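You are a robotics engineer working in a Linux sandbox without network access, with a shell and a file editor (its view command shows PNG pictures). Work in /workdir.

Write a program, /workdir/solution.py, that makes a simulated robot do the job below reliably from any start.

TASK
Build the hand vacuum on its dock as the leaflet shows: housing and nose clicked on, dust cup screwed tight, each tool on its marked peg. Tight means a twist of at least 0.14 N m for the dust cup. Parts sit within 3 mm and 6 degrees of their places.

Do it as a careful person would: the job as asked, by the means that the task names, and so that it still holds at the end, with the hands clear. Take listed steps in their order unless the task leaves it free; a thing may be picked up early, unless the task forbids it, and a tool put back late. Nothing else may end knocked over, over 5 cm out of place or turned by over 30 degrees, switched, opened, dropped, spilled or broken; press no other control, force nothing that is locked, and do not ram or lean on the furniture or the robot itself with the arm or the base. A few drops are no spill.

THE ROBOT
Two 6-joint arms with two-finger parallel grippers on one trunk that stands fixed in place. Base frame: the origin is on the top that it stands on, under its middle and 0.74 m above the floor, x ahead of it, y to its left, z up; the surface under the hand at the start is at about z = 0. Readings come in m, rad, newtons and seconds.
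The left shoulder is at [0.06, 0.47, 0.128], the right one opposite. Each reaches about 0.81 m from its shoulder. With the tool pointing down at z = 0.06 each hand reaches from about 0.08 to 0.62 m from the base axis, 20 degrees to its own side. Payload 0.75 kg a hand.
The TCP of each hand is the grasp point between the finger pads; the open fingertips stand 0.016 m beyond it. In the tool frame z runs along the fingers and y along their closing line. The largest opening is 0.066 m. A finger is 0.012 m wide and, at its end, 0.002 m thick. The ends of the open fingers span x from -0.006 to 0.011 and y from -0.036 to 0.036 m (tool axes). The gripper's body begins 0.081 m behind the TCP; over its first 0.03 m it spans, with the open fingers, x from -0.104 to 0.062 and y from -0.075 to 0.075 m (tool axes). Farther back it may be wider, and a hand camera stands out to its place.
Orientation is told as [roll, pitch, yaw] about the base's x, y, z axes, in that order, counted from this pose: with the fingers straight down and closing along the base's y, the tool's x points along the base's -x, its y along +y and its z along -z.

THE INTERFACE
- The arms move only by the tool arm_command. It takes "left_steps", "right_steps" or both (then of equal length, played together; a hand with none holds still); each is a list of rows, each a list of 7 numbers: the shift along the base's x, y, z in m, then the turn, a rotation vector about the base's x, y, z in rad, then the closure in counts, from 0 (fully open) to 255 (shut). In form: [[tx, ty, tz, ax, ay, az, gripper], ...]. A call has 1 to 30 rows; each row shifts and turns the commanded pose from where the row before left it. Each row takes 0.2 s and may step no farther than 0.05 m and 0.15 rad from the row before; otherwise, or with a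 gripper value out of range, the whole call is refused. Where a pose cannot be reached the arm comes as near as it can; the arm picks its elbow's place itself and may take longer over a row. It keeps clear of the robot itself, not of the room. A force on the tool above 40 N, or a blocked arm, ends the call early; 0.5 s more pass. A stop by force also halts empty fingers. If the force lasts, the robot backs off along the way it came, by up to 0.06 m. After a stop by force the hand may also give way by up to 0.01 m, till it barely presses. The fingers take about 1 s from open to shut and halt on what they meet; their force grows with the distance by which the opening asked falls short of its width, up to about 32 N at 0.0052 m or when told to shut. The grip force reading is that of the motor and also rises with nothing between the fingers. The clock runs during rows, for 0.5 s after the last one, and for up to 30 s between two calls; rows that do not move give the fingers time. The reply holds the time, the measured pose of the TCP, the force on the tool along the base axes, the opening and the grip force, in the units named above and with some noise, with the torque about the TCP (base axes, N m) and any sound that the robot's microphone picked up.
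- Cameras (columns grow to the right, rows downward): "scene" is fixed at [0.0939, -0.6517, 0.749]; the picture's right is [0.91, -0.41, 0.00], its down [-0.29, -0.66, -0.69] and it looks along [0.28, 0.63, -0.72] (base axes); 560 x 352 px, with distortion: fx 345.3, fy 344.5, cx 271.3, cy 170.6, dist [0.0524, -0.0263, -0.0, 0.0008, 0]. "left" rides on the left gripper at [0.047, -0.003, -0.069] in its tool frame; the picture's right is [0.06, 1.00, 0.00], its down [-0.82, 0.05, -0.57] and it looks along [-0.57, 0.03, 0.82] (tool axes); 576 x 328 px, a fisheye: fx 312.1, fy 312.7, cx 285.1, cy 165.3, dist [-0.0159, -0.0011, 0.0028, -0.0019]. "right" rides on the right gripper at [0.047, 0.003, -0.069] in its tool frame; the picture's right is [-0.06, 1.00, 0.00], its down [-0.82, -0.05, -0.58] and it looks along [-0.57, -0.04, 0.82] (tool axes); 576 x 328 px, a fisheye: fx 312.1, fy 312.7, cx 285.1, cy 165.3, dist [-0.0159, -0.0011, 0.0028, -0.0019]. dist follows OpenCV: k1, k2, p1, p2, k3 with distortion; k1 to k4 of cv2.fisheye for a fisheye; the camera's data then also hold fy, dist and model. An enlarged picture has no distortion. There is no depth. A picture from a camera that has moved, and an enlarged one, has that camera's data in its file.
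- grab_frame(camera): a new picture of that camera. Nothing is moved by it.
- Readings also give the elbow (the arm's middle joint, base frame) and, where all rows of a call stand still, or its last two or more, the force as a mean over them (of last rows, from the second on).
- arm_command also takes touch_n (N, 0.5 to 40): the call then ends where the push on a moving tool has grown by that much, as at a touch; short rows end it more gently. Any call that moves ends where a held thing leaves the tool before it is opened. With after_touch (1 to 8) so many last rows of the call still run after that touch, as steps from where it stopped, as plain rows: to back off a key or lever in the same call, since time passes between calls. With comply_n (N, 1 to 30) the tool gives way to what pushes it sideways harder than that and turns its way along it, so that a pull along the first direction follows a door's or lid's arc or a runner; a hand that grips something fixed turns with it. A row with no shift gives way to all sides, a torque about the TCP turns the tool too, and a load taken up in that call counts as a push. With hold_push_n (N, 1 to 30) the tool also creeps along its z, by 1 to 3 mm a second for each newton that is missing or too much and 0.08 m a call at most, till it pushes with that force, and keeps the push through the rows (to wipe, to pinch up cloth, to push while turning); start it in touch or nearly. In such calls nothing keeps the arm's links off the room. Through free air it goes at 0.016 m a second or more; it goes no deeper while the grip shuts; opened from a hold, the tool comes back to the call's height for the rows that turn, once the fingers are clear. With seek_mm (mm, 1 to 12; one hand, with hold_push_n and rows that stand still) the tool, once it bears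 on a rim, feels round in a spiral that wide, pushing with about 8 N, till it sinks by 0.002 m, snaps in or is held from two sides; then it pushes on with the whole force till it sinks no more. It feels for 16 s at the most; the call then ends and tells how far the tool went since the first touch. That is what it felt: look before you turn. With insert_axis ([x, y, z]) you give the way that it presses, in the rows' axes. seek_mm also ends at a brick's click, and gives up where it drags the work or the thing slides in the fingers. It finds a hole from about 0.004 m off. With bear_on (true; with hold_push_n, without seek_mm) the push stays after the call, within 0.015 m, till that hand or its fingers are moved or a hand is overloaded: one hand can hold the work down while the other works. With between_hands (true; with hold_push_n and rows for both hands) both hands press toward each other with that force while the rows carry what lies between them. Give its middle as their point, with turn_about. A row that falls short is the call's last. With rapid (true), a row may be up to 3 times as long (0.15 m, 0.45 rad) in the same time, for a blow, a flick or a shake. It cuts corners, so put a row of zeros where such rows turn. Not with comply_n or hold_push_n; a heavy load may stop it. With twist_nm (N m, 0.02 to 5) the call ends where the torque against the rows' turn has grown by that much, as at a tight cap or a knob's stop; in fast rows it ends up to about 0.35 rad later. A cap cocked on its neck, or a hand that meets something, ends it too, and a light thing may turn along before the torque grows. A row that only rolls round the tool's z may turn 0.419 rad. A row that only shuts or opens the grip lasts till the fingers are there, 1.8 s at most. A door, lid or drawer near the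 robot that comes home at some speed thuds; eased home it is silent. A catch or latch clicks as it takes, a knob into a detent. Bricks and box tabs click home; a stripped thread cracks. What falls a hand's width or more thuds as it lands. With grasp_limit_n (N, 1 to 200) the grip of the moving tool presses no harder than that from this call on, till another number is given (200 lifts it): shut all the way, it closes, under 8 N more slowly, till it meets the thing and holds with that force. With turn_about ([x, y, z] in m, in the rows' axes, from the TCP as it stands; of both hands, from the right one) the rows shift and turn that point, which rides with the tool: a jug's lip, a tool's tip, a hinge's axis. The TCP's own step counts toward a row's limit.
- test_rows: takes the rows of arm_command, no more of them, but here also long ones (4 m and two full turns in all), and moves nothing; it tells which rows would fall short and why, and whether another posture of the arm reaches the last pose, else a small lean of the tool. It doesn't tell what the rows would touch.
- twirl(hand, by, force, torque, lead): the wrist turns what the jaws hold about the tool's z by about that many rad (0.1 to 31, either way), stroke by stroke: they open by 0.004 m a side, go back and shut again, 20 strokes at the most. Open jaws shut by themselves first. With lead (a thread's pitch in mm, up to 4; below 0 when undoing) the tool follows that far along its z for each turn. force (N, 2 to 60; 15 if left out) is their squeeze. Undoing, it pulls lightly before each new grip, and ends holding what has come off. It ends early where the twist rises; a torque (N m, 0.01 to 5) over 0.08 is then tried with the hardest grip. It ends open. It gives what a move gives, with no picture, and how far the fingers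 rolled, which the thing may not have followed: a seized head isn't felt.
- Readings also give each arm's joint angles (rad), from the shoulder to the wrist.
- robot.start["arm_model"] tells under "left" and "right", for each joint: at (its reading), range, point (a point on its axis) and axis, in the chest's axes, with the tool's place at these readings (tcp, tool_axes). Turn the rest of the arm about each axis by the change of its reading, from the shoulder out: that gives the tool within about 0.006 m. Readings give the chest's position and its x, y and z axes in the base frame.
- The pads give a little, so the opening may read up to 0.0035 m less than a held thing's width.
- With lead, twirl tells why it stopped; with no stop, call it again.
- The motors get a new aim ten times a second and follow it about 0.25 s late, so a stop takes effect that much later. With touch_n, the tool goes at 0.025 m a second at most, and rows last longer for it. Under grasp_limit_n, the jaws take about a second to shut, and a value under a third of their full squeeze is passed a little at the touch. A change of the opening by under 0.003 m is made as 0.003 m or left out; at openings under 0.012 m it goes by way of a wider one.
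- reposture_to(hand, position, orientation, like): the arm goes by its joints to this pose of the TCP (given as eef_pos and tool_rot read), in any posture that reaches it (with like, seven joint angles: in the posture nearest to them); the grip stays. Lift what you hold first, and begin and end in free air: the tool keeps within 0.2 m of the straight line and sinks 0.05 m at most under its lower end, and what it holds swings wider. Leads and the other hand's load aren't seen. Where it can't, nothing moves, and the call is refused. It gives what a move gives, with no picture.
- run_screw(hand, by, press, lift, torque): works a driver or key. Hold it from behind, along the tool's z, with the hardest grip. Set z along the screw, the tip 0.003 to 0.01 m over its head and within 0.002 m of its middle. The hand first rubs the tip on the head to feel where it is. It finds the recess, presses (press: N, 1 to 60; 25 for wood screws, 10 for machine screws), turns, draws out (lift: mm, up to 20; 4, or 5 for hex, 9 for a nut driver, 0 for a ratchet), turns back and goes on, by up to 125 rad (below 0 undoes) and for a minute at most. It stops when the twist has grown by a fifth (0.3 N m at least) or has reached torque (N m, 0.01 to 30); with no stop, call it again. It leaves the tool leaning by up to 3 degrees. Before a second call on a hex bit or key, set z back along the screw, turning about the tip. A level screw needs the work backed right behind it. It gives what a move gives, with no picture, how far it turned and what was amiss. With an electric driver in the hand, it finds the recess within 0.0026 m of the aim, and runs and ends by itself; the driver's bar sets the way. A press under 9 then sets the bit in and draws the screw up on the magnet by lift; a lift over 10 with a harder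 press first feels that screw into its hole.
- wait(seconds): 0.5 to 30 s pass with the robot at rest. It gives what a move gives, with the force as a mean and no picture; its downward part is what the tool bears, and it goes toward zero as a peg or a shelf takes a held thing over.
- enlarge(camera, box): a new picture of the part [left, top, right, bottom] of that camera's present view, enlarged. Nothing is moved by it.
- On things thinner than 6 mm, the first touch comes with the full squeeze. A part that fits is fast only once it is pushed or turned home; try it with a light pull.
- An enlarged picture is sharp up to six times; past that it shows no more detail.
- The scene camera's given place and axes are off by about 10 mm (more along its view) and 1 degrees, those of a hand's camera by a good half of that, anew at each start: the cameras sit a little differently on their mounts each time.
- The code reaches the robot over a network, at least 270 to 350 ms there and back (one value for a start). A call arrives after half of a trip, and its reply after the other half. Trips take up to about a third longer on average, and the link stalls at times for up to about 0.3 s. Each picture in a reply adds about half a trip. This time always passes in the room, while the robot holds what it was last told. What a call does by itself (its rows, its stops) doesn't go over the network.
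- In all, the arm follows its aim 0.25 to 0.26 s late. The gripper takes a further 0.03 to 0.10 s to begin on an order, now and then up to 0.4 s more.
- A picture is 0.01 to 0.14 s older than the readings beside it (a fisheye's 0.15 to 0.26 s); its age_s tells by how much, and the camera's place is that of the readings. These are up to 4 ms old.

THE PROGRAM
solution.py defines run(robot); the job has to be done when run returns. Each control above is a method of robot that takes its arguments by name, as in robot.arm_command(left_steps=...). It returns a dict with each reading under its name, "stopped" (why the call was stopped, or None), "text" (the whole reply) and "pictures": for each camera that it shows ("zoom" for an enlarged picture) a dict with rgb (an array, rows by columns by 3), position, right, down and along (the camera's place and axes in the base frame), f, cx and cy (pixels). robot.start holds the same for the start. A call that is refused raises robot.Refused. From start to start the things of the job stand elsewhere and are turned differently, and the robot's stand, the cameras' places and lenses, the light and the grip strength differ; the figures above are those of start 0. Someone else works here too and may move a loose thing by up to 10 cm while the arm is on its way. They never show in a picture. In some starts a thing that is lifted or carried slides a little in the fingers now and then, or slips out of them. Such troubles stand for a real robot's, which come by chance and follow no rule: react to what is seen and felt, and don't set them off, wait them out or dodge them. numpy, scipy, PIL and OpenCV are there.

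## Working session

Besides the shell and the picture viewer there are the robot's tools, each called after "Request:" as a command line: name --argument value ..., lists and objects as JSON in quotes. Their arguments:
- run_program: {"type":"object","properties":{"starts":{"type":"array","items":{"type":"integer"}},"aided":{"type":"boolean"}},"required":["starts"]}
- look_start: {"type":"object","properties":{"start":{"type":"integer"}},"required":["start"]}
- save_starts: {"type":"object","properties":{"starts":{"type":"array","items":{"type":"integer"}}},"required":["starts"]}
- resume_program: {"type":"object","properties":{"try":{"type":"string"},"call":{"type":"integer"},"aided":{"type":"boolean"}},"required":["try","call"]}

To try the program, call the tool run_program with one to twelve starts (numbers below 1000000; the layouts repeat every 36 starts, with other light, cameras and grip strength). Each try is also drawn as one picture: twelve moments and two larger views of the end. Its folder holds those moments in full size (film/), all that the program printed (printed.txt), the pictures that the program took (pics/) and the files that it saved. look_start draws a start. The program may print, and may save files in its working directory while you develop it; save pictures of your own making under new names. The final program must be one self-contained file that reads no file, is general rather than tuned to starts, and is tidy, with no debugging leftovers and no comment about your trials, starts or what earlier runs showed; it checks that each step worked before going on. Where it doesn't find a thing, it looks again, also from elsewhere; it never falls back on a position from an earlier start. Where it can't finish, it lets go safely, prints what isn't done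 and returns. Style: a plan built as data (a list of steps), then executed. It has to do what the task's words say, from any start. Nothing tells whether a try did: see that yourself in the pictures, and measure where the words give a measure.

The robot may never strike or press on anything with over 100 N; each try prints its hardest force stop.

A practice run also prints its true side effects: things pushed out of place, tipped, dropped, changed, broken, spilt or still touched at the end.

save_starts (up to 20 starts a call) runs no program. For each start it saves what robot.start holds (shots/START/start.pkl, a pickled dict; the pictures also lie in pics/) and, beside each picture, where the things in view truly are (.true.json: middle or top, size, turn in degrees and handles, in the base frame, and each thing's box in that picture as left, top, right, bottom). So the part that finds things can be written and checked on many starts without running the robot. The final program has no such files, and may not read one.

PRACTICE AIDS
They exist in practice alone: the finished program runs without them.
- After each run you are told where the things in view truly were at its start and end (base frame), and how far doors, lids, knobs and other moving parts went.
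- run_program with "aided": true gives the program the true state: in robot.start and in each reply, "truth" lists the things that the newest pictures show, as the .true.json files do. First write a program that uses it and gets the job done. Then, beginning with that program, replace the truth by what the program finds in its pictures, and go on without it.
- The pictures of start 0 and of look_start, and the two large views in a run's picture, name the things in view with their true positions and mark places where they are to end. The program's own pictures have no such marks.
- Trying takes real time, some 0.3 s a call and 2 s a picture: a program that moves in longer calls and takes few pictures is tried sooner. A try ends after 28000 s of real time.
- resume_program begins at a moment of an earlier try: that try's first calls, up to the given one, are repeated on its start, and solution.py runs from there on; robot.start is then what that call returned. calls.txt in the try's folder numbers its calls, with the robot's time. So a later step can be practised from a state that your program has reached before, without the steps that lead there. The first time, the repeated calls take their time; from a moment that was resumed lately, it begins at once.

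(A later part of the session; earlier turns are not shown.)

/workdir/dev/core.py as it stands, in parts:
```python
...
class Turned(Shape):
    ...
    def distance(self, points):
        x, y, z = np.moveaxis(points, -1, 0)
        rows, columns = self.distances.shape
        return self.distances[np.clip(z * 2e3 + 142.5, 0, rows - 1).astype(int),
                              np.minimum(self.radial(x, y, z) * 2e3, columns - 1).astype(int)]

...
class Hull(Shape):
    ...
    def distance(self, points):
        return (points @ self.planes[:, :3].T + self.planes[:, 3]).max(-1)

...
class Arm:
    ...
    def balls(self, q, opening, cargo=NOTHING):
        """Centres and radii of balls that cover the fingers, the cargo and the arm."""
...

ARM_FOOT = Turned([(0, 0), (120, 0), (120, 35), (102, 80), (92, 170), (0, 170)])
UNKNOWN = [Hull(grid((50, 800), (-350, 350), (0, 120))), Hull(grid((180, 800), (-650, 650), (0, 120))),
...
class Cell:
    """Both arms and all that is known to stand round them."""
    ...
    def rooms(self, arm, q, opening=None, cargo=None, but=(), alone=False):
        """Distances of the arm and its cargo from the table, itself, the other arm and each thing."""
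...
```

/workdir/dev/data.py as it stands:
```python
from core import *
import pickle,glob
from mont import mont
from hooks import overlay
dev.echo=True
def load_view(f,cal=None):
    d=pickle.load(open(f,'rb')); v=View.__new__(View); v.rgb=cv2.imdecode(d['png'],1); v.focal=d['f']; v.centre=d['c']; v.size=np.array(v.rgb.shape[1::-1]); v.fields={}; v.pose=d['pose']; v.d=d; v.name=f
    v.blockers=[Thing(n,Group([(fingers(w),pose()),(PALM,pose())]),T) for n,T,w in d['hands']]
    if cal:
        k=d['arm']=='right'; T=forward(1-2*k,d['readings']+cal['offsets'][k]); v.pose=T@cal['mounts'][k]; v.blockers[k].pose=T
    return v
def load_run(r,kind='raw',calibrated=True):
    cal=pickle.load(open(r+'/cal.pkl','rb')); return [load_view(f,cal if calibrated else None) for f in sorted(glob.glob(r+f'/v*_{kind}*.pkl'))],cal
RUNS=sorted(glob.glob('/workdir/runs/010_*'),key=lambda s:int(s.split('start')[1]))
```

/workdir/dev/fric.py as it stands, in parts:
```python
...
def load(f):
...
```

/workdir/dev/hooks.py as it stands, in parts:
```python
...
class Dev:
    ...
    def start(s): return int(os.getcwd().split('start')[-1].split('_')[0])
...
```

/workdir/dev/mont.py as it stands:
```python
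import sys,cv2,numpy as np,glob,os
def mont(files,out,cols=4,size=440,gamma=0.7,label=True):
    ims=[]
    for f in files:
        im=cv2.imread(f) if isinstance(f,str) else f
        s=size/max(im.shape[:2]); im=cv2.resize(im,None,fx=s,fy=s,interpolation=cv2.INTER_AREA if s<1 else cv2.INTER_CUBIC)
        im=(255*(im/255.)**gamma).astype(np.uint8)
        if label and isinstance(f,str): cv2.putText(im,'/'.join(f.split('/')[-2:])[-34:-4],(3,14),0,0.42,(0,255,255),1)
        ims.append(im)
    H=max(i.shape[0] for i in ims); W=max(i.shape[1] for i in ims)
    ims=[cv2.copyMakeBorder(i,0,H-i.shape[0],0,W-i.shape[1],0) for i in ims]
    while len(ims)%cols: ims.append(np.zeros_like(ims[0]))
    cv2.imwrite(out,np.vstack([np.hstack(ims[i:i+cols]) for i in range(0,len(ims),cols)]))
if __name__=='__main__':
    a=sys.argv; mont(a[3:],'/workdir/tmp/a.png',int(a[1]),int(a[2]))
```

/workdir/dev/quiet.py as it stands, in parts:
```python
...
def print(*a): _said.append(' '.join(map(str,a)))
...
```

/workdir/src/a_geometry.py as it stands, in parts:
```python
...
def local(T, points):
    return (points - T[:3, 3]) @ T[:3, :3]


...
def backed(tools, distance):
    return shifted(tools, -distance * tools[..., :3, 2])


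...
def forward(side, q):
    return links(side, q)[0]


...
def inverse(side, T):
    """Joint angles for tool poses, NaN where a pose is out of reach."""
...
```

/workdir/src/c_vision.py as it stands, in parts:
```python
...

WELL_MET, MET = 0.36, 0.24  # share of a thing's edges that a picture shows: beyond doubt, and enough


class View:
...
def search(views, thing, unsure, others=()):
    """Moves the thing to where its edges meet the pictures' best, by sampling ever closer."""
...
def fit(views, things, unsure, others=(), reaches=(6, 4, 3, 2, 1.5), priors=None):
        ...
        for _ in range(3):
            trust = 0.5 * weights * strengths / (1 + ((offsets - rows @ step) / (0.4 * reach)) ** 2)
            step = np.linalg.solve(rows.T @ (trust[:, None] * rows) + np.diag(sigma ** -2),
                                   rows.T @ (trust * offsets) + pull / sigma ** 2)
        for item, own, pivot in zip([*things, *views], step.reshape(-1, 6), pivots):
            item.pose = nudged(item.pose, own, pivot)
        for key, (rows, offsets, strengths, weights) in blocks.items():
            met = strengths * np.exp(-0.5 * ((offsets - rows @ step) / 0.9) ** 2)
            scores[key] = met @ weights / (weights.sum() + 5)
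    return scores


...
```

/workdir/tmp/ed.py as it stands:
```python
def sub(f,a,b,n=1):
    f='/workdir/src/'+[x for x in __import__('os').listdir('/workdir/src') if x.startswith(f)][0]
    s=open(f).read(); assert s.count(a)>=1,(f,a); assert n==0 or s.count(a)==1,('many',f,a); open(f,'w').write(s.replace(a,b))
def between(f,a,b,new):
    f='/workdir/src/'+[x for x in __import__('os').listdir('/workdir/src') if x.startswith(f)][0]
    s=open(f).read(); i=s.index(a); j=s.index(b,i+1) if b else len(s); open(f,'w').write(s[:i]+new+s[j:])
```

```bash
cd /workdir; cat src/h_grips.py
```

```text
# ---------------------------------------------------------------- choosing grips

# Where a part may be held: at what height, how wide it is there, how far toward the
# fingertips its axis lies, and for the flat nozzles from what side (degrees).
BANDS = {
    'battery handle': [(30, 50, 3), (44, 50, 3)],
    'fan motor': [(35.5, 41, 8), (15, 36, 7)],
    'motor housing': [(22, 50, 3), (34, 50, 3)],
    'foam filter': [(16, 37, 8)],
    'pleated filter': [(27, 29, 7)],
    'mesh shroud': [(26, 43, 4), (38, 43, 4)],
    'dust cup': [(36, 50, 3), (50, 50, 3), (62, 50, 3)],
    'nose cone': [(33, 19, 9)],
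    'slot nozzle': [(18, 26, 8), (32, 25.5, 6), (52, 24, 5, 0), (46, 21, 6, 90)],
    'dusting brush': [(18, 26, 8), (36, 34, 6)],
    'wide nozzle': [(12.5, 26, 10, 0), (18, 26, 8), (36, 23, 6, 90), (57, 56.4, 5, 0)],
}
LEDGES = {'motor housing': (48, 44), 'dust cup': (75, 24), 'nose cone': (22, 19)}  # height, and the width above it
TILTS = np.r_[-165:181:15, -52.5, 52.5]  # degrees between the fingers and the part's downward axis
LIFT, SHOVE = 40 * MM, 50 * MM
SHUT = 4 * MM  # opening of fingers that push
Grips = namedtuple('Grips', 'poses widths openings tilts')
Grip = namedtuple('Grip', 'pose width opening')


def spun(place, shape):
    """The poses that the shape's symmetry makes alike."""
    return place @ pose(axes=about(2, np.arange(0, 360, 10 if shape.round else 180) * DEG))


@cache
def grips(name):
    """Kinds of grip on a part. Each has several tool poses, which its symmetry makes alike."""
    shape, kinds = PARTS[name], []
    alike = np.arange(0, 360, 15 if shape.round else 180)
    for height, width, depth, *side in BANDS[name]:
        sides = side or np.arange(0, alike[1], 15)
        for tilt, heading in grid(TILTS, sides):
            axes = pointing((heading + alike) * DEG, tilt * DEG)
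            tools = pose((height * UP - axes @ (3, 0, depth)) * MM, axes)
            way = backed(tools[:1], np.linspace(0, RUN_UP, 9)[:, None])
            palm = shape.distance(carry(tools[0], PALM_BALLS[:, :3])) - PALM_BALLS[:, 3]
            shut = shape.distance(carry(tools[0], finger_points(width * MM)))
            openings = [opening for opening in np.minimum(np.arange(12, 30, 4) + width, 66) * MM
                        if shape.distance(carry(way, finger_points(opening))).min() > 4.4 * MM]
            if palm.min() > 4 * MM and shut.min() > -1.2 * MM and openings:
                kinds.append((tools, width * MM, openings[0], tilt * DEG))
    return Grips(*map(np.array, zip(*kinds)))


def pressing_grips(name):
    """Kinds of grip that have the lowest corner of each fingertip just over the part's ledge."""
    height, width = LEDGES[name]
    tilts = np.array([15, 25, 35, 45, 55]) * DEG
    axes = np.array([pointing(np.arange(24) * np.pi / 12, tilt) for tilt in tilts])
    tools = pose(((height + 2.5) * UP - axes @ (8, 0, 15.5)) * MM, axes)
    return Grips(tools, np.full(len(tilts), width * MM), np.full(len(tilts), (width + 16) * MM), tilts)


def grip_of(kinds, kind, alike):
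    return Grip(kinds.poses[kind, alike], kinds.widths[kind], kinds.openings[kind])


def strain(q):
    """How near a posture is to a stretched elbow, a straight wrist or a joint's stop."""
    stops = np.minimum(q - LOWEST, HIGHEST - q)
    return (np.maximum(1 - stops / (0.3, 0.3, 0.75, 0.3, 0.35, 0.9), 0) ** 2) @ (1, 1, 1.5, 1, 1, 1)


def hardship(cell, arm, thing, tools, openings, rise):
    """What it costs to hold the thing with each of the tool poses, to lift it and to let it go."""
    stations = np.stack([tools, backed(tools, RUN_UP / 2), backed(tools, RUN_UP),
                         shifted(tools, UP * rise / 2), shifted(tools, UP * rise)], 1)
    q = inverse(arm.side, stations)
    good = reachable(q).all(1) & (abs(q - q[:, :1]).max((1, 2)) < 0.9)
    costs = cell.whim(len(tools))
    for k in range(5 if rise else 3):
        if good.any():
            room = cell.clearance(arm, q[good, k], openings[good], NOTHING, [thing.name], not arm.other.grips)
            costs[good] += np.maximum(1 - room / (12 * MM), 0) ** 2 * (1.5 if k == 0 else 0.6)
            good[good] = room > 1.5 * MM
    slant = abs(tools[:, 2, 1])
    return np.where(good, costs + strain(q).max(1) + 2 * slant ** 2, np.inf)


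def grip_costs(cell, arm, thing, kinds, rise=LIFT, among=None):
    """The cost of each kind of grip and each of its poses on the thing."""
    costs = np.full(kinds.poses.shape[:2], np.inf)
    among = np.ones(len(costs), bool) if among is None else among
    tools = thing.pose @ kinds.poses[among].reshape(-1, 4, 4)
    openings = np.repeat(kinds.openings[among], costs.shape[1])
    costs[among] = hardship(cell, arm, thing, tools, openings, rise).reshape(-1, costs.shape[1])
    return costs


def easiest_grip(cell, arms, thing, kinds, liking):
    """The arm and the grip that cost least on a thing which stays where it is."""
    costs = np.array([grip_costs(cell, arm, thing, kinds, 0, np.isfinite(liking)) + liking[:, None] for arm in arms])
    if not np.isfinite(costs.min()):
        raise NoWay(f'no grip on the {thing.name}')
    k, kind, alike = np.unravel_index(costs.argmin(), costs.shape)
    log('  grip', thing.name, arms[k].name, round(kinds.tilts[kind] / DEG), costs.min().round(2))  #DEV
    return arms[k], grip_of(kinds, kind, alike)


def free_spots(cell, thing, count=6):
    """Level spots, well apart, with much room round them."""
    board, others = cell.things['board'], cell.obstacles([thing.name, 'board'])
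    spots = grid(np.arange(0.2, 0.5, 0.02), np.arange(-0.4, 0.41, 0.02), [0.025])
    spots = spots[ground(spots[:, None] + level_grid(0.04, 0.04, 0.04), [board]).all(1)]
    room = np.min([other.shape.distance(local(other.pose, spots)) for other in others], 0)
    worth, chosen = np.minimum(room, 0.075) - 0.06 * norm(spots - thing.centre), []
    worth[room < thing.shape.radius + 8 * MM] = -np.inf
    while len(chosen) < count and np.isfinite(worth).any():
        chosen.append(spots[np.argmax(worth)])
        worth[norm(spots - chosen[-1]) < 0.11] = -np.inf
    return chosen


def resting_places(cell, thing):
    """Free places where the part may stand, then those where it may lie, each with its bother."""
    standing = [about(2, spin) for spin in np.arange(1 if thing.shape.round else 4) * np.pi / 4]
    lying = [about(2, k * np.pi / 3) @ about(1, LYING[thing.name] * DEG) for k in range(6)]
    for bother, ways in ((1.5, standing), (4, lying)):
        for spot, axes in itertools.product(free_spots(cell, thing), ways):
            yield bother, resting(thing.name, axes, spot, [cell.things['board']])


def grounded(cell, thing):
    """The part on the ground that it is seen just above or in, as the arms misjudge heights a little."""
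    rise = resting(thing.name, thing.pose[:3, :3], thing.centre, cell.floors).centre - thing.centre
    return thing.at(shifted(thing.pose, rise * (norm(rise) < 6 * MM)))


Move = namedtuple('Move', 'cost arm grip place')  # no place: straight into the assembly


def plan_move(cell, thing, seat, rise, direct=True):
    """The next grip on a part, and where to set it down first if no grip suits its seat as well."""
    kinds = grips(thing.name)
    upright = abs(kinds.tilts) < 95 * DEG
    liking = 0.6 * ((abs(kinds.tilts) - 35 * DEG) / (50 * DEG)) ** 2 + 0.3 * (kinds.tilts < 0)

    def costs(part, rise=LIFT, among=None):
        return np.array([grip_costs(cell, arm, part, kinds, rise, among) for arm in cell.arms])

    def cheapest(rest, place=None):
        totals = now.min(2) + rest
        k, kind = np.unravel_index(totals.argmin(), totals.shape)
        return Move(totals[k, kind], cell.arms[k], grip_of(kinds, kind, now[k, kind].argmin()), place)

    now = costs(grounded(cell, thing))
    to_go = costs(thing.at(seat), rise, upright).min(2) + liking  # for each arm and kind of grip
    best = cheapest(to_go + (0 if direct else np.inf))
    for bother, down in resting_places(cell, thing):
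        if best.cost < bother + 0.7:
            break
        useful = np.isfinite(now).any((0, 2)) | np.isfinite(to_go).any(0) | upright & (lean(down.pose) < DEG)
        there = costs(down, among=useful).min(2)
        there += bother + min((there + to_go).min(), 20 + 10 * norm(down.centre - seat[:3, 3]))
        best, to_go = min(best, cheapest(there, down.pose), key=lambda move: move.cost), np.minimum(to_go, there)
    if not np.isfinite(best.cost):
        raise NoWay(f'no grip on the {thing.name}')
    return best


def shoves(cell, thing):
    """Points just behind a part from which a fingertip would push it into the open, with their ways and costs."""
    corners, others = carry(thing.pose, thing.shape.corners), cell.obstacles([thing.name, 'board'])
    floors = cell.things['board'], cell.things['dock']
    for way, across, _ in about(2, np.arange(16) * np.pi / 8).transpose(0, 2, 1):
        moved = corners + np.linspace(0, SHOVE, 6)[:, None, None] * way
        rooms = np.min([other.shape.distance(local(other.pose, moved)).min(1) for other in others], 0)
        if rooms.min() < min(rooms[0], 0) - 4 * MM:
            continue
        goal = grounded(cell, thing.at(shifted(thing.pose, SHOVE * way)))
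        cost = min(6, *(grip_costs(cell, arm, goal, grips(thing.name)).min() for arm in cell.arms))
        cost += 5 * norm(goal.centre - floors[0].centre) - 40 * min(rooms[-1], FAR)
        for aside in np.linspace(-0.7, 0.7, 5) * ((corners - thing.centre) @ across).max():
            path = thing.centre + aside * across + np.outer(np.arange(-60, 20) * MM, way)
            path[:, 2] = ground(path[:, None] + level_grid(0.006, 0.006, 0.006), floors).max(1) + 4 * MM
            path[:, 2] = np.maximum.accumulate(path[::-1, 2])[::-1]
            apart = thing.shape.distance(local(thing.pose, path))
            tip = path[np.argmax(apart < 8 * MM)]
            if thing.shape.distance(local(thing.pose, tip + np.outer(np.arange(30) * MM, way))).min() < -2 * MM:
                yield tip, way, cost + 20 * abs(aside)


def plan_shove(cell, thing):
    """An arm, and the poses between which its shut fingers push a part to where it can be taken."""
    axes = pointing(*grid(np.arange(0, 360, 20), (0, 20, 35, 50, 65)).T * DEG)
    points, choices = carry(pose(axes=axes), finger_points(SHUT)), []
    lowest = points[np.arange(len(axes)), points[..., 2].argmin(1)]
    for (tip, way, cost), arm in itertools.product(shoves(cell, thing), cell.arms):
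        starts = pose(tip - lowest, axes)
        room = thing.shape.distance(local(thing.pose, carry(starts, finger_points(SHUT)))).min(1)
        costs = np.where(room > -3 * MM, cost + 100 * np.maximum(3 * MM - room, 0), np.inf)
        for share in (0, 0.4, 0.8, 1.2):
            tools = shifted(starts, share * SHOVE * way)
            costs += hardship(cell, arm, thing, tools, np.full(len(axes), SHUT), 0) / 2
        start = starts[costs.argmin()]
        choices.append((costs.min(), arm, start, shifted(start, 1.2 * SHOVE * way)))
        if np.isfinite(costs.min()): log('   ', arm.name, tip, way, costs.min().round(2), start[:3, 2])  #DEV
    cost, *shove = min(choices, key=lambda choice: choice[0], default=[np.inf])
    if not np.isfinite(cost):
        raise NoWay(f'no grip on the {thing.name}, and no way to push it')
    log('shove', round(cost, 2), shove[0].name, shove[1][:3, 3], shove[2][:3, 3], shove[1][:3, 2])  #DEV
    return shove


def plan_stroke(cell, arm, thing):
    """The grip that turns an upright part farthest clockwise with ease, and the angle of that turn."""
    kinds = grips(thing.name)
    low = kinds.poses[:, 0, 2, 3] < 0.65 * thing.shape.height
    costs = grip_costs(cell, arm, thing, kinds, 0, low & (kinds.tilts > -1e-3) & (kinds.tilts < 70 * DEG))
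    q = inverse(arm.side, thing.pose @ kinds.poses)
    worst, strokes = costs, []
    for count in range(1, 9):
        jump = abs(np.roll(q, count, 1) - np.roll(q, count - 1, 1)).max(2)
        worst = np.where(jump < 0.6, np.maximum(worst, np.roll(costs, count, 1)), np.inf)
        totals = worst + 4 / count + 0.5 * kinds.tilts[:, None]
        strokes.append((totals.min(), count, *np.unravel_index(totals.argmin(), totals.shape)))
    cost, count, kind, alike = min(strokes)
    if not np.isfinite(cost):
        raise NoWay(f'no way to turn the {thing.name}')
    log('  stroke', arm.name, 'tilt', round(kinds.tilts[kind] / DEG), 'by', count * 15, 'cost', cost.round(2), q[kind, alike], q[kind, alike - count])  #DEV
    return grip_of(kinds, kind, alike), count * 15 * DEG
```

```bash
cd /workdir; grep -h "out of reach" runs/0{17,22,25,28}_start*/log.txt | cut -c1-230 | sed 's/approached as far as the arm can//' | head -30; grep -c "out of reach" runs/0{17,22,25,28}_start*/log.txt | grep -v ":0"; cd dev; cat > t_body.py <<'E'
from data import *
S=pickle.load(open('/workdir/shots/180/start.pkl','rb'))
class R: start=S
cell=Cell(R); cell.things.clear()
for f in sorted(glob.glob('/workdir/runs/028_start165/v*_take_dust_cup.pkl'))[:3]:
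    d=pickle.load(open(f,'rb')); arm=cell.arms[d['arm']=='right']
    T=forward(arm.side,d['readings'])
    for k in (0,.025,.05):
        q=inverse(arm.side,backed(T,-k)); c,r=arm.balls(q[None],.066); c=c[0]
        foot=cell.feet[1]; dd=foot.shape.distance(local(foot.pose,c))[:-3]-r[:-3]; j=dd.argmin()
        print(k,q.round(2),(cell.rooms(arm,q[None],alone=True)*1e3).round(0),'ball',j-len(c),c[j].round(3),r[j])
E
python3 t_body.py; sed -n '/^LOWEST/,$p' ../src/a_geometry.py
```

```text
 266   539   87   !! arm_command None {'right hand out of reach, ': "row 3 (row 3: the arm would meet the robot's body; short by 0.007 m and 0.0 rad)"}
 290   592   91   !! arm_command None {'right hand out of reach, ': "row 2 (row 2: the arm would meet the robot's body; short by 0.003 m and 0.0 rad)"}
 314   647   94   !! arm_command None {'right hand out of reach, ': "row 3 (row 3: the arm would meet the robot's body; short by 0.004 m and 0.0 rad)"}
runs/028_start165/log.txt:3
0 [-0.19 -0.01  2.42  0.48  1.44  0.79] [[47. 66. 30. 22. 30.]] ball -83 [ 0.181 -0.416  0.065] 0.0
0.025 [-0.15  0.01  2.48  0.51  1.35  0.78] [[30. 71. 30. 11. 30.]] ball -71 [ 0.172 -0.418  0.056] 0.0
0.05 [-0.09  0.04  2.54  0.56  1.26  0.76] [[13. 66. 30. -1. 30.]] ball -53 [ 0.165 -0.437  0.057] 0.0
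0 [-0.23 -0.07  2.46  0.5   1.41  0.7 ] [[53. 68. 30. 20. 30.]] ball -71 [ 0.182 -0.433  0.071] 0.0
0.025 [-0.18 -0.04  2.52  0.55  1.32  0.68] [[35. 68. 30.  9. 30.]] ball -59 [ 0.173 -0.439  0.065] 0.0
0.05 [-0.12 -0.01  2.58  0.6   1.23  0.66] [[17. 60. 30. -3. 30.]] ball -53 [ 0.165 -0.437  0.053] 0.0
0 [-0.2  -0.03  2.44  0.49  1.43  0.81] [[48. 66. 30. 21. 30.]] ball -71 [ 0.181 -0.429  0.074] 0.0
0.025 [-0.15 -0.01  2.5   0.53  1.34  0.79] [[31. 71. 30. 10. 30.]] ball -59 [ 0.172 -0.435  0.069] 0.0
0.05 [-0.09  0.02  2.56  0.58  1.25  0.77] [[13. 64. 30. -2. 30.]] ball -53 [ 0.163 -0.433  0.058] 0.0
LOWEST = np.array([-3.0, -1.7, 0.15, -2.95, 0.25, -2.95])
HIGHEST = np.array([3.0, 1.17, 3.0, 2.95, 2.1, 2.95])
UPPER_ARM, FOREARM, HAND = np.array([0.06, 0.0, 0.3]), 0.3, 0.2


def shoulder(side):
    return np.array([0.06, 0.47 * side, 0.128])


def links(side, q):
    """Tool pose, elbow, wrist and joint axes. Side is 1 for the left arm, -1 for the right."""
    waist = about(2, -side * q[..., 0])
    elbow = shoulder(side) + waist @ about(1, q[..., 1]) @ UPPER_ARM
    forearm = waist @ about(1, q[..., 1] + q[..., 2]) @ about(2, -side * q[..., 3])
    wrist = elbow + FOREARM * forearm[..., 2]
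    tool = forearm @ about(1, q[..., 4]) @ about(2, -side * q[..., 5])
    axes = np.stack([-side * waist[..., 2], waist[..., 1], waist[..., 1],
                     -side * forearm[..., 2], forearm[..., 1], -side * tool[..., 2]], -2)
    return pose(wrist + HAND * tool[..., 2], tool), elbow, wrist, axes


def forward(side, q):
    return links(side, q)[0]


def jacobian(side, q, point=ORIGIN):
    tool, elbow, wrist, axes = links(side, q)
    pivots = np.array([shoulder(side)] * 2 + [elbow] * 2 + [wrist] * 2)
    return np.c_[np.cross(axes, carry(tool, point) - pivots), axes].T


def inverse(side, T):
    """Joint angles for tool poses, NaN where a pose is out of reach."""
    d = T[..., :3, 3] - HAND * T[..., :3, 2] - shoulder(side)
    upper, crank = norm(UPPER_ARM), np.arctan2(UPPER_ARM[0], UPPER_ARM[2])
    cosine = (norm(d) ** 2 - upper ** 2 - FOREARM ** 2) / (2 * upper * FOREARM)
    bend = np.arccos(np.clip(cosine, -1, 1))
    waist = np.arctan2(d[..., 1], d[..., 0])
    lift = (np.arctan2(norm(d[..., :2]), d[..., 2]) - crank
            - np.arctan2(FOREARM * np.sin(bend), upper + FOREARM * cosine))
    M = about(1, -(lift + bend + crank)) @ about(2, -waist) @ T[..., :3, :3]
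    q = np.stack([-side * waist, lift, bend + crank,
                  -side * np.arctan2(M[..., 1, 2], M[..., 0, 2]), lean(M),
                  -side * np.arctan2(M[..., 2, 1], -M[..., 2, 0])], -1)
    reached = (abs(cosine) < 0.975) & (q > LOWEST).all(-1) & (q < HIGHEST).all(-1)
    return np.where(reached[..., None], q, np.nan)


def reachable(q):
    return np.isfinite(q[..., 0])
```

```bash
cd /workdir; F='follow\|kept\|checkpoint\|  spot\|stops so far\|settle\|    right \[\|    left \[\|  sink\|  turn\|  press'
for s in 194 183 182; do echo "== $s"; grep -v "$F" runs/028_start$s/log.txt | grep -B7 -A4 "TROUBLE" | cut -c1-170 | head -64; done
```

```text
== 194
 121   290   76   fit [[0.46 0.49]] [0.2488 0.3528 0.0313] 0.1
 121   290   76 plan 0.22 left tilt 30 direct
 124   299   77 reach fan motor left score 0.46 share 0.74 [-0.4 -0.6 -0.  -0.1 -0.2  0. ]
 128   307   77   shut 0.0395 for 0.041 29.8
 130   310   77   in hand 0.47 moved [-0.5  0.   0.5 -0.3  0.   0.2] width 0.0395
 130   310   77   over 0.13
 131   312   77   !! arm_command stopped in row 4 (left hand): the held thing left the tool; the commanded pose is now the measured one {'stopped in row 4 (left hand)': '
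 131   312   77 ##### TROUBLE the left arm was stopped: stopped in row 4 (left hand): the held thing left the tool; the commanded pose is now the measured one
 134   318   77   !! reset left
 136   323   77   !! reset right
 141   331   78 dock again [[0.55 0.53]] [-1.   0.5 -1.3 -0.   0.1  0. ]
 145   340   78   compare [[0.47, 0.51], [0.52, 0.51]] base moved [-0.7 -0.2 -0.6] lean 0.3
--
 505  1036  121    error [-0.9  1.  -0.4] lean 0.3 yaw -0.7
 505  1036  121 ===== put the dusting brush on the dock
 505  1036  121   !! reset left
 511  1050  122 look dusting brush [('dust', 25, 0.54, 0), ('dust', 25, 0.54, 0), ('dust', 4, 0.09, 87), ('dust', 3, 0.08, 87), ('dust', 0, -0.01, 87), ('dust', 0, -0.02,
 511  1050  122   fit [[0.33 0.32]] [ 0.4252 -0.2466  0.0387] 0.2
 511  1050  122 plan 0.34 right tilt 0 direct
 514  1058  123 reach dusting brush right score 0.23 share 0.42 [-0.8 -0.4  1.1  0.   0.   0. ]
 514  1058  123 ##### TROUBLE the dusting brush is no longer where it was
 514  1058  123    at [('carry_out', 2172), ('put', 2312), ('fetch', 2307), ('take', 1957), ('reach_for', 1943)]
 518  1067  123 dock again [[0.51 0.5 ]] [-2.7  2.1  2.1 -0.1  0.3  0.2]
 522  1077  124   compare [[0.41, 0.5], [0.48, 0.58]] base moved [-0.2 -0.5 -0.2] lean 0.2
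 522  1077  124    error [-0.4  0.2  0. ] lean 0.1 yaw -1.2
--
 530  1092  126   fit [[0.36 0.35]] [ 0.4239 -0.2474  0.0383] 0.3
 530  1092  126 plan 0.55 right tilt 15 direct
 533  1097  126 reach dusting brush right score 0.29 share 0.54 [0.6 0.4 0.7 0.2 0.2 0. ]
 536  1103  126   shut 0.0326 for 0.034 29.9
 538  1105  127   in hand 0.34 moved [-0.7 -0.2 -1.4  0.1 -0.1 -0. ] width 0.0326
 538  1105  128   over 0.56
 539  1112  128   !! arm_command stopped in row 20 (right hand): the held thing left the tool; the commanded pose is now the measured one {'heard': 'thud', 'stopped in ro
 539  1112  128 ##### TROUBLE the right arm was stopped: stopped in row 20 (right hand): the held thing left the tool; the commanded pose is now the measured one
 542  1118  128   !! reset right
 547  1126  128 dock again [[0.53 0.46]] [-1.1  0.5 -2.2  0.1 -0.1  0.1]
 551  1141  129   compare [[0.42, 0.51], [0.26, 0.56]] base moved [ 0.2  0.3 -0.2] lean 0.6
 551  1141  130    error [-0.8  0.4 -0.3] lean 0.4 yaw -0.6
--
 589  1226  138 look wide nozzle [('wide', 41, 0.9, 0), ('wide', 41, 0.91, 0), ('wide', 41, 0.91, 0), ('wide', 13, 0.32, 180), ('wide', 13, 0.31, 180), ('wide', 10, 0.22,
 589  1226  138   fit [[0.4 0.4]] [ 0.3026 -0.3479  0.0419] 0.8
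 589  1226  138 plan 0.39 right tilt 15 direct
 592  1235  138 reach wide nozzle right score 0.4 share 0.87 [-0.2  0.7  0.3 -0.4 -0.2 -0.1]
 597  1245  138   shut 0.0526 for 0.0564 30.1
 599  1247  138   in hand 0.41 moved [-11.8   0.9  14.9  -0.1  36.5   0.6] width 0.0526
 599  1247  138   over inf
 599  1247  138 ##### TROUBLE the wide nozzle cannot be set down with this grip
 599  1247  138    at [('carry_out', 2172), ('put', 2314), ('carry_over', 1990)]
 602  1252  139   in hand 0.4 moved [-0.1  0.   0.1 -0.   0.  -0. ] width 0.0526
 602  1252  139   over 1.77
 605  1263  139   in hand 0.39 moved [ 0.2  0.2  0.5  0.4 -5.9  0.1] width 0.0526
== 183
 425   843   98   shut 0.0245 for 0.025500000000000002 33.1
 427   846   98   in hand 0.48 moved [-0.7  0.3  0.5 -0.8  2.3  0.5] width 0.0245
 427   846   98   over 0.44
 432   856   99   in hand 0.36 moved [ 2.2 -1.3  6.7 -3.2  6.2  1.8] width 0.0235
 432   856  100   compare [[0.34, 0.12], [0.53, 0.51]] base moved [ 0.8  0.8 -1.3] lean 0.4
 432   856  100   compare [[0.36, 0.14], [0.53, 0.51]] base moved [ 0.7  0.8 -1.3] lean 0.4
 432   856  100   compare [[0.36, 0.13], [0.53, 0.51]] base moved [ 0.7  0.8 -1.3] lean 0.4
 432   856  100 ##### TROUBLE the slot nozzle or its place is not where it should be seen
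 432   856  100    at [('carry_out', 2172), ('put', 2314), ('put_on', 2327), ('line_up', 2345), ('measure', 2210), ('compare', 1915)]
 435   863  101   in hand 0.38 moved [-0.2  0.  -0.1 -0.1  0.5  0. ] width 0.0235
 435   863  101   over 1.59
 438   873  101   in hand 0.38 moved [-0.1 -0.  -0.4 -0.   0.3 -0. ] width 0.0235
--
 482   957  107    error [ 0.5 -0.6  0.2] lean 0.4 yaw 1.0
 482   957  107 ===== put the dusting brush on the dock
 482   957  107   !! reset left
 488   973  108 look dusting brush [('dust', 34, 0.7, 89), ('dust', 34, 0.69, 87), ('dust', 33, 0.68, 87), ('dust', 17, 0.35, 87), ('dust', 2, 0.05, 87), ('dust', 1, 0.03
 488   973  108   fit [[0.37 0.43]] [ 0.592  -0.3595  0.0181] 89.7
 488   973  110 plan 5.26 right tilt 90 [ 0.247  -0.0825  0.0274]
 491   982  110 reach dusting brush right score 0 share -0.59 [0. 0. 0. 0. 0. 0.]
 491   982  110 ##### TROUBLE the dusting brush is no longer where it was
 491   982  110    at [('carry_out', 2172), ('put', 2312), ('fetch', 2307), ('take', 1957), ('reach_for', 1943)]
 495   992  111 dock again [[0.5  0.43]] [ 1.2 -2.4  0.3 -0.2 -0.1 -0.2]
 499  1001  112   compare [[0.56, 0.53], [0.55, 0.54]] base moved [-0.4  0.4 -0.1] lean 0.2
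 499  1001  112    error [ 0.5 -0.5  0.1] lean 0.3 yaw 0.3
--
 507  1021  114 look dusting brush [('dust', 3, 0.08, 87), ('dust', 3, 0.08, 87), ('dust', 3, 0.08, 87), ('dust', 2, 0.06, 87), ('dust', 1, 0.03, 0), ('dust', 0, 0.01, 87
 507  1021  114   fit [[0.14 0.22]] [ 0.5381 -0.3226  0.0174] 90.2
 511  1031  115 search dusting brush None [(array([ 0.5455, -0.2905,  0.0147]), np.float64(0.5125761922632672))]
 515  1041  115 look dusting brush [('dust', 33, 0.68, 90), ('dust', 32, 0.65, 87), ('dust', 31, 0.64, 87), ('dust', 11, 0.23, 87), ('dust', 10, 0.22, 87), ('dust', 2, -0
 515  1041  115   fit [[0.39 0.4 ]] [ 0.5437 -0.2895  0.0185] 89.4
 515  1041  116 plan 2.27 right tilt 30 [ 0.24  -0.14   0.012]
 518  1050  117 reach dusting brush right score 0.17 share 0.25 [-0.6 -1.1 -0.  -0.1  0.  -0.2]
 518  1050  117 ##### TROUBLE the dusting brush is no longer where it was
 518  1050  117    at [('carry_out', 2172), ('put', 2312), ('fetch', 2307), ('take', 1957), ('reach_for', 1943)]
 522  1058  117 dock again [[0.49 0.52]] [ 1.7 -0.8 -0.3 -0.  -0.2 -0.2]
 526  1066  118   compare [[0.59, 0.56], [0.55, 0.56]] base moved [-1.1 -0.8 -1.2] lean 0.2
 526  1066  118    error [ 0.5 -0.6  0.2] lean 0.4 yaw -0.2
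== 182
 493   988  137 look wide nozzle [('wide', 44, 0.86, 97), ('wide', 43, 0.86, 100), ('wide', 43, 0.85, 100), ('wide', 15, 0.32, 100), ('wide', 14, 0.31, 100), ('wide', 13,
 493   988  137   fit [[0.43 0.43]] [ 0.4407 -0.3599  0.0234] 99.3
 493   988  137 plan 1.16 right tilt 52 direct
 496   996  137 reach wide nozzle right score 0.49 share 0.72 [-0.3  0.4  0.2  0.2  0.1 -0. ]
 501  1005  137   shut 0.03 for 0.026000000000000002 27.3
 503  1007  137   in hand 0.41 moved [-1.4 -0.  -2.  -4.7 -0.2 -3.9] width 0.0249
 503  1007  137   over inf
 503  1007  137 ##### TROUBLE the wide nozzle cannot be set down with this grip
 503  1007  137    at [('carry_out', 2172), ('put', 2314), ('carry_over', 1990)]
 506  1012  137   in hand 0.41 moved [-0.   0.   0.  -0.6 -0.1 -0.6] width 0.0246
 506  1012  138   over 4.77
 508  1015  138   in hand 0.49 moved [ 0.  -0.  -0.  -0.1 -0.   0.1] width 0.0246
```

```bash
cd /workdir; cat > dev/scores.py <<'E'
import re,glob,sys,collections,numpy as np
D=collections.defaultdict(list)
for f in sum((glob.glob('/workdir/runs/%s_start*/log.txt'%r) for r in sys.argv[1:]),[]):
    cur=None
    for l in open(f):
        m=re.search(r'look (\w+ \w+) \[',l)
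        if m: cur=m[1]
        m=re.search(r'  fit \[\[(.*?)\]\]',l)
        if m: D[cur,'look'].append(min(map(float,m[1].split())))
        m=re.search(r'reach (\w+ \w+) \w+ score (\S+)',l)
        if m: cur=m[1]; D[cur,'reach'].append(float(m[2]))
        m=re.search(r'in hand (\S+)',l)
        if m: D[cur,'hand'].append(float(m[1]))
        m=re.search(r'compare (\[\[.*?\]\])',l)
        if m: last=eval(m[1])
        m=re.search(r'kept v\d+_own_(\w+)',l)
        if m: D[m[1].replace('_',' '),'side'].append(last[0][1]); D[m[1].replace('_',' '),'base'].append(last[1][1])
for n in dict.fromkeys(k[0] for k in D):
    print(n.ljust(15),*['%s %s'%(k,np.percentile(D[n,k],[3,10,50]).round(2)) for k in ('look','reach','hand','side','base') if D[n,k]])
E
python3 dev/scores.py 022 025 028; python3 dev/mont.py 4 400 $(ls runs/028_start194/v*_take_dusting*.jpg | head -1) $(ls runs/028_start183/v*_take_dusting*.jpg | head -3) runs/028_start188/v13[0-4]*.jpg runs/028_start188/v14[379]*.jpg
```

```text
mesh shroud     look [0.33 0.35 0.41] reach [0.31 0.38 0.46] hand [0.4  0.43 0.48] side [0.08 0.4  0.54] base [0.33 0.36 0.44]
battery handle  look [0.4  0.43 0.48] reach [0.41 0.44 0.48] hand [0.42 0.44 0.5 ] side [0.42 0.44 0.51] base [0.47 0.48 0.54]
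fan motor       look [0.05 0.41 0.47] reach [0.44 0.45 0.5 ] hand [0.42 0.44 0.5 ] side [0.37 0.41 0.48] base [0.36 0.38 0.44]
motor housing   look [0.18 0.39 0.46] reach [0.35 0.39 0.48] hand [0.26 0.35 0.42] side [0.34 0.39 0.43] base [0.39 0.43 0.5 ]
foam filter     look [0.35 0.5  0.58] reach [0.54 0.56 0.62] hand [0.45 0.46 0.52] side [0.08 0.23 0.44] base [0.18 0.42 0.5 ]
pleated filter  look [0.11 0.37 0.5 ] reach [0.46 0.48 0.53] hand [0.43 0.45 0.5 ] side [0.2  0.37 0.44] base [0.32 0.34 0.42]
dust cup        look [0.17 0.39 0.45] reach [0.4  0.43 0.48] hand [0.34 0.42 0.48] side [0.05 0.38 0.49] base [0.35 0.38 0.5 ]
nose cone       look [0.41 0.43 0.52] reach [0.35 0.38 0.49] hand [0.3  0.33 0.38] side [0.08 0.41 0.5 ] base [0.14 0.33 0.41]
slot nozzle     look [0.26 0.37 0.5 ] reach [0.35 0.42 0.56] hand [0.37 0.43 0.5 ] side [0.3  0.36 0.5 ] base [0.42 0.45 0.51]
dusting brush   look [0.26 0.29 0.36] reach [0.19 0.24 0.37] hand [0.25 0.3  0.37] side [0.31 0.34 0.37] base [0.45 0.47 0.56]
wide nozzle     look [0.32 0.37 0.42] reach [0.34 0.37 0.41] hand [0.29 0.36 0.41] side [0.33 0.35 0.41] base [0.47 0.51 0.6 ]
```

View /workdir/tmp/a.png

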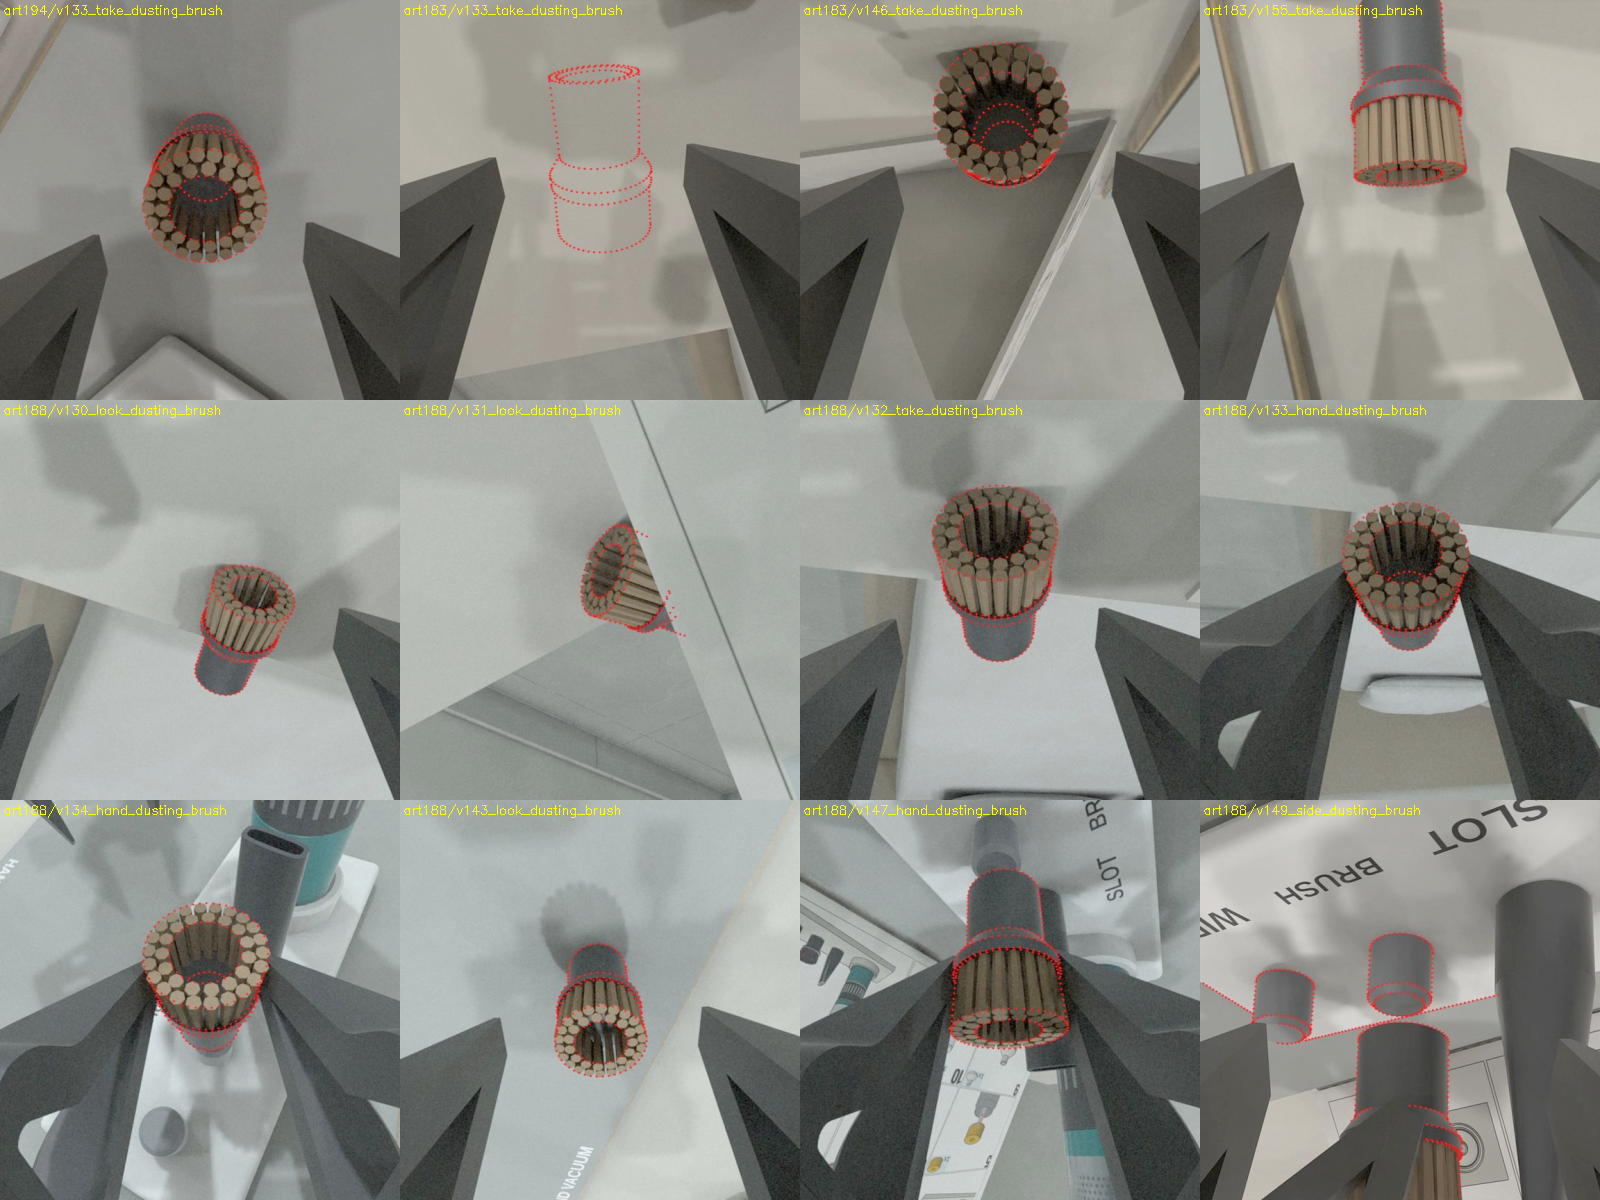

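```bash
cd /workdir/tmp && python3 - <<'E'
from ed import *
sub('c',"""WELL_MET, MET = 0.36, 0.24  # share of a thing's edges that a picture shows: beyond doubt, and enough
""","""WELL_MET, MET = 0.36, 0.24  # share of a thing's edges that a picture shows: beyond doubt, and enough
RAGGED = {'dusting brush': 1.3}  # makes up for edges that no smooth shape meets well
""")
sub('c',"scores[key] = met @ weights / (weights.sum() + 5)","scores[key] = met @ weights / (weights.sum() + 5) * RAGGED.get(things[key[0]].name, 1)")
sub('e',"[(0, 0), (120, 0), (120, 35), (102, 80), (92, 170), (0, 170)]","[(0, 0), (125, 0), (125, 35), (107, 80), (97, 170), (0, 170)]")
E
cd /workdir; grep -h -B9 "TROUBLE.*or its place" runs/0{22,25,28}_start*/log.txt | grep "compare\|TROUBLE" | cut -c16-150 | awk '/TROUBLE/{print p; print} {p=$0}'; for d in runs/0{22,25,28}_start*; do grep -B2 "TROUBLE.*or its place" $d/log.txt | grep kept | awk -v d=$d '{print d"/"$NF".jpg"}'; done > tmp/list.txt; wc -l tmp/list.txt; python3 dev/mont.py 6 300 $(cat tmp/list.txt | head -24)
```

```text
   compare [[0.43, 0.06], [0.2, 0.49]] base moved [ 1.6 -0.8 -0.6] lean 0.9
 ##### TROUBLE the slot nozzle or its place is not where it should be seen
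   compare [[0.41, 0.19], [0.22, 0.2]] base moved [  2.2 -15.   -2. ] lean 2.6
 ##### TROUBLE the foam filter or its place is not where it should be seen
   compare [[0.5, 0.23], [0.45, 0.21]] base moved [-2.4 -0.9 -1.1] lean 0.8
 ##### TROUBLE the foam filter or its place is not where it should be seen
   compare [[0.12, 0.16], [0.03, 0.55]] base moved [-3.9 20.   0.5] lean 1.7
 ##### TROUBLE the pleated filter or its place is not where it should be seen
   compare [[0.36, 0.13], [0.53, 0.51]] base moved [ 0.7  0.8 -1.3] lean 0.4
 ##### TROUBLE the slot nozzle or its place is not where it should be seen
   compare [[0.16, 0.42], [0.23, 0.15]] base moved [7.5 4.7 7. ] lean 0.9
 ##### TROUBLE the foam filter or its place is not where it should be seen
   compare [[0.5, 0.31], [0.49, 0.11]] base moved [-0.4  0.4 -0.9] lean 0.3
 ##### TROUBLE the slot nozzle or its place is not where it should be seen
14 tmp/list.txt
```

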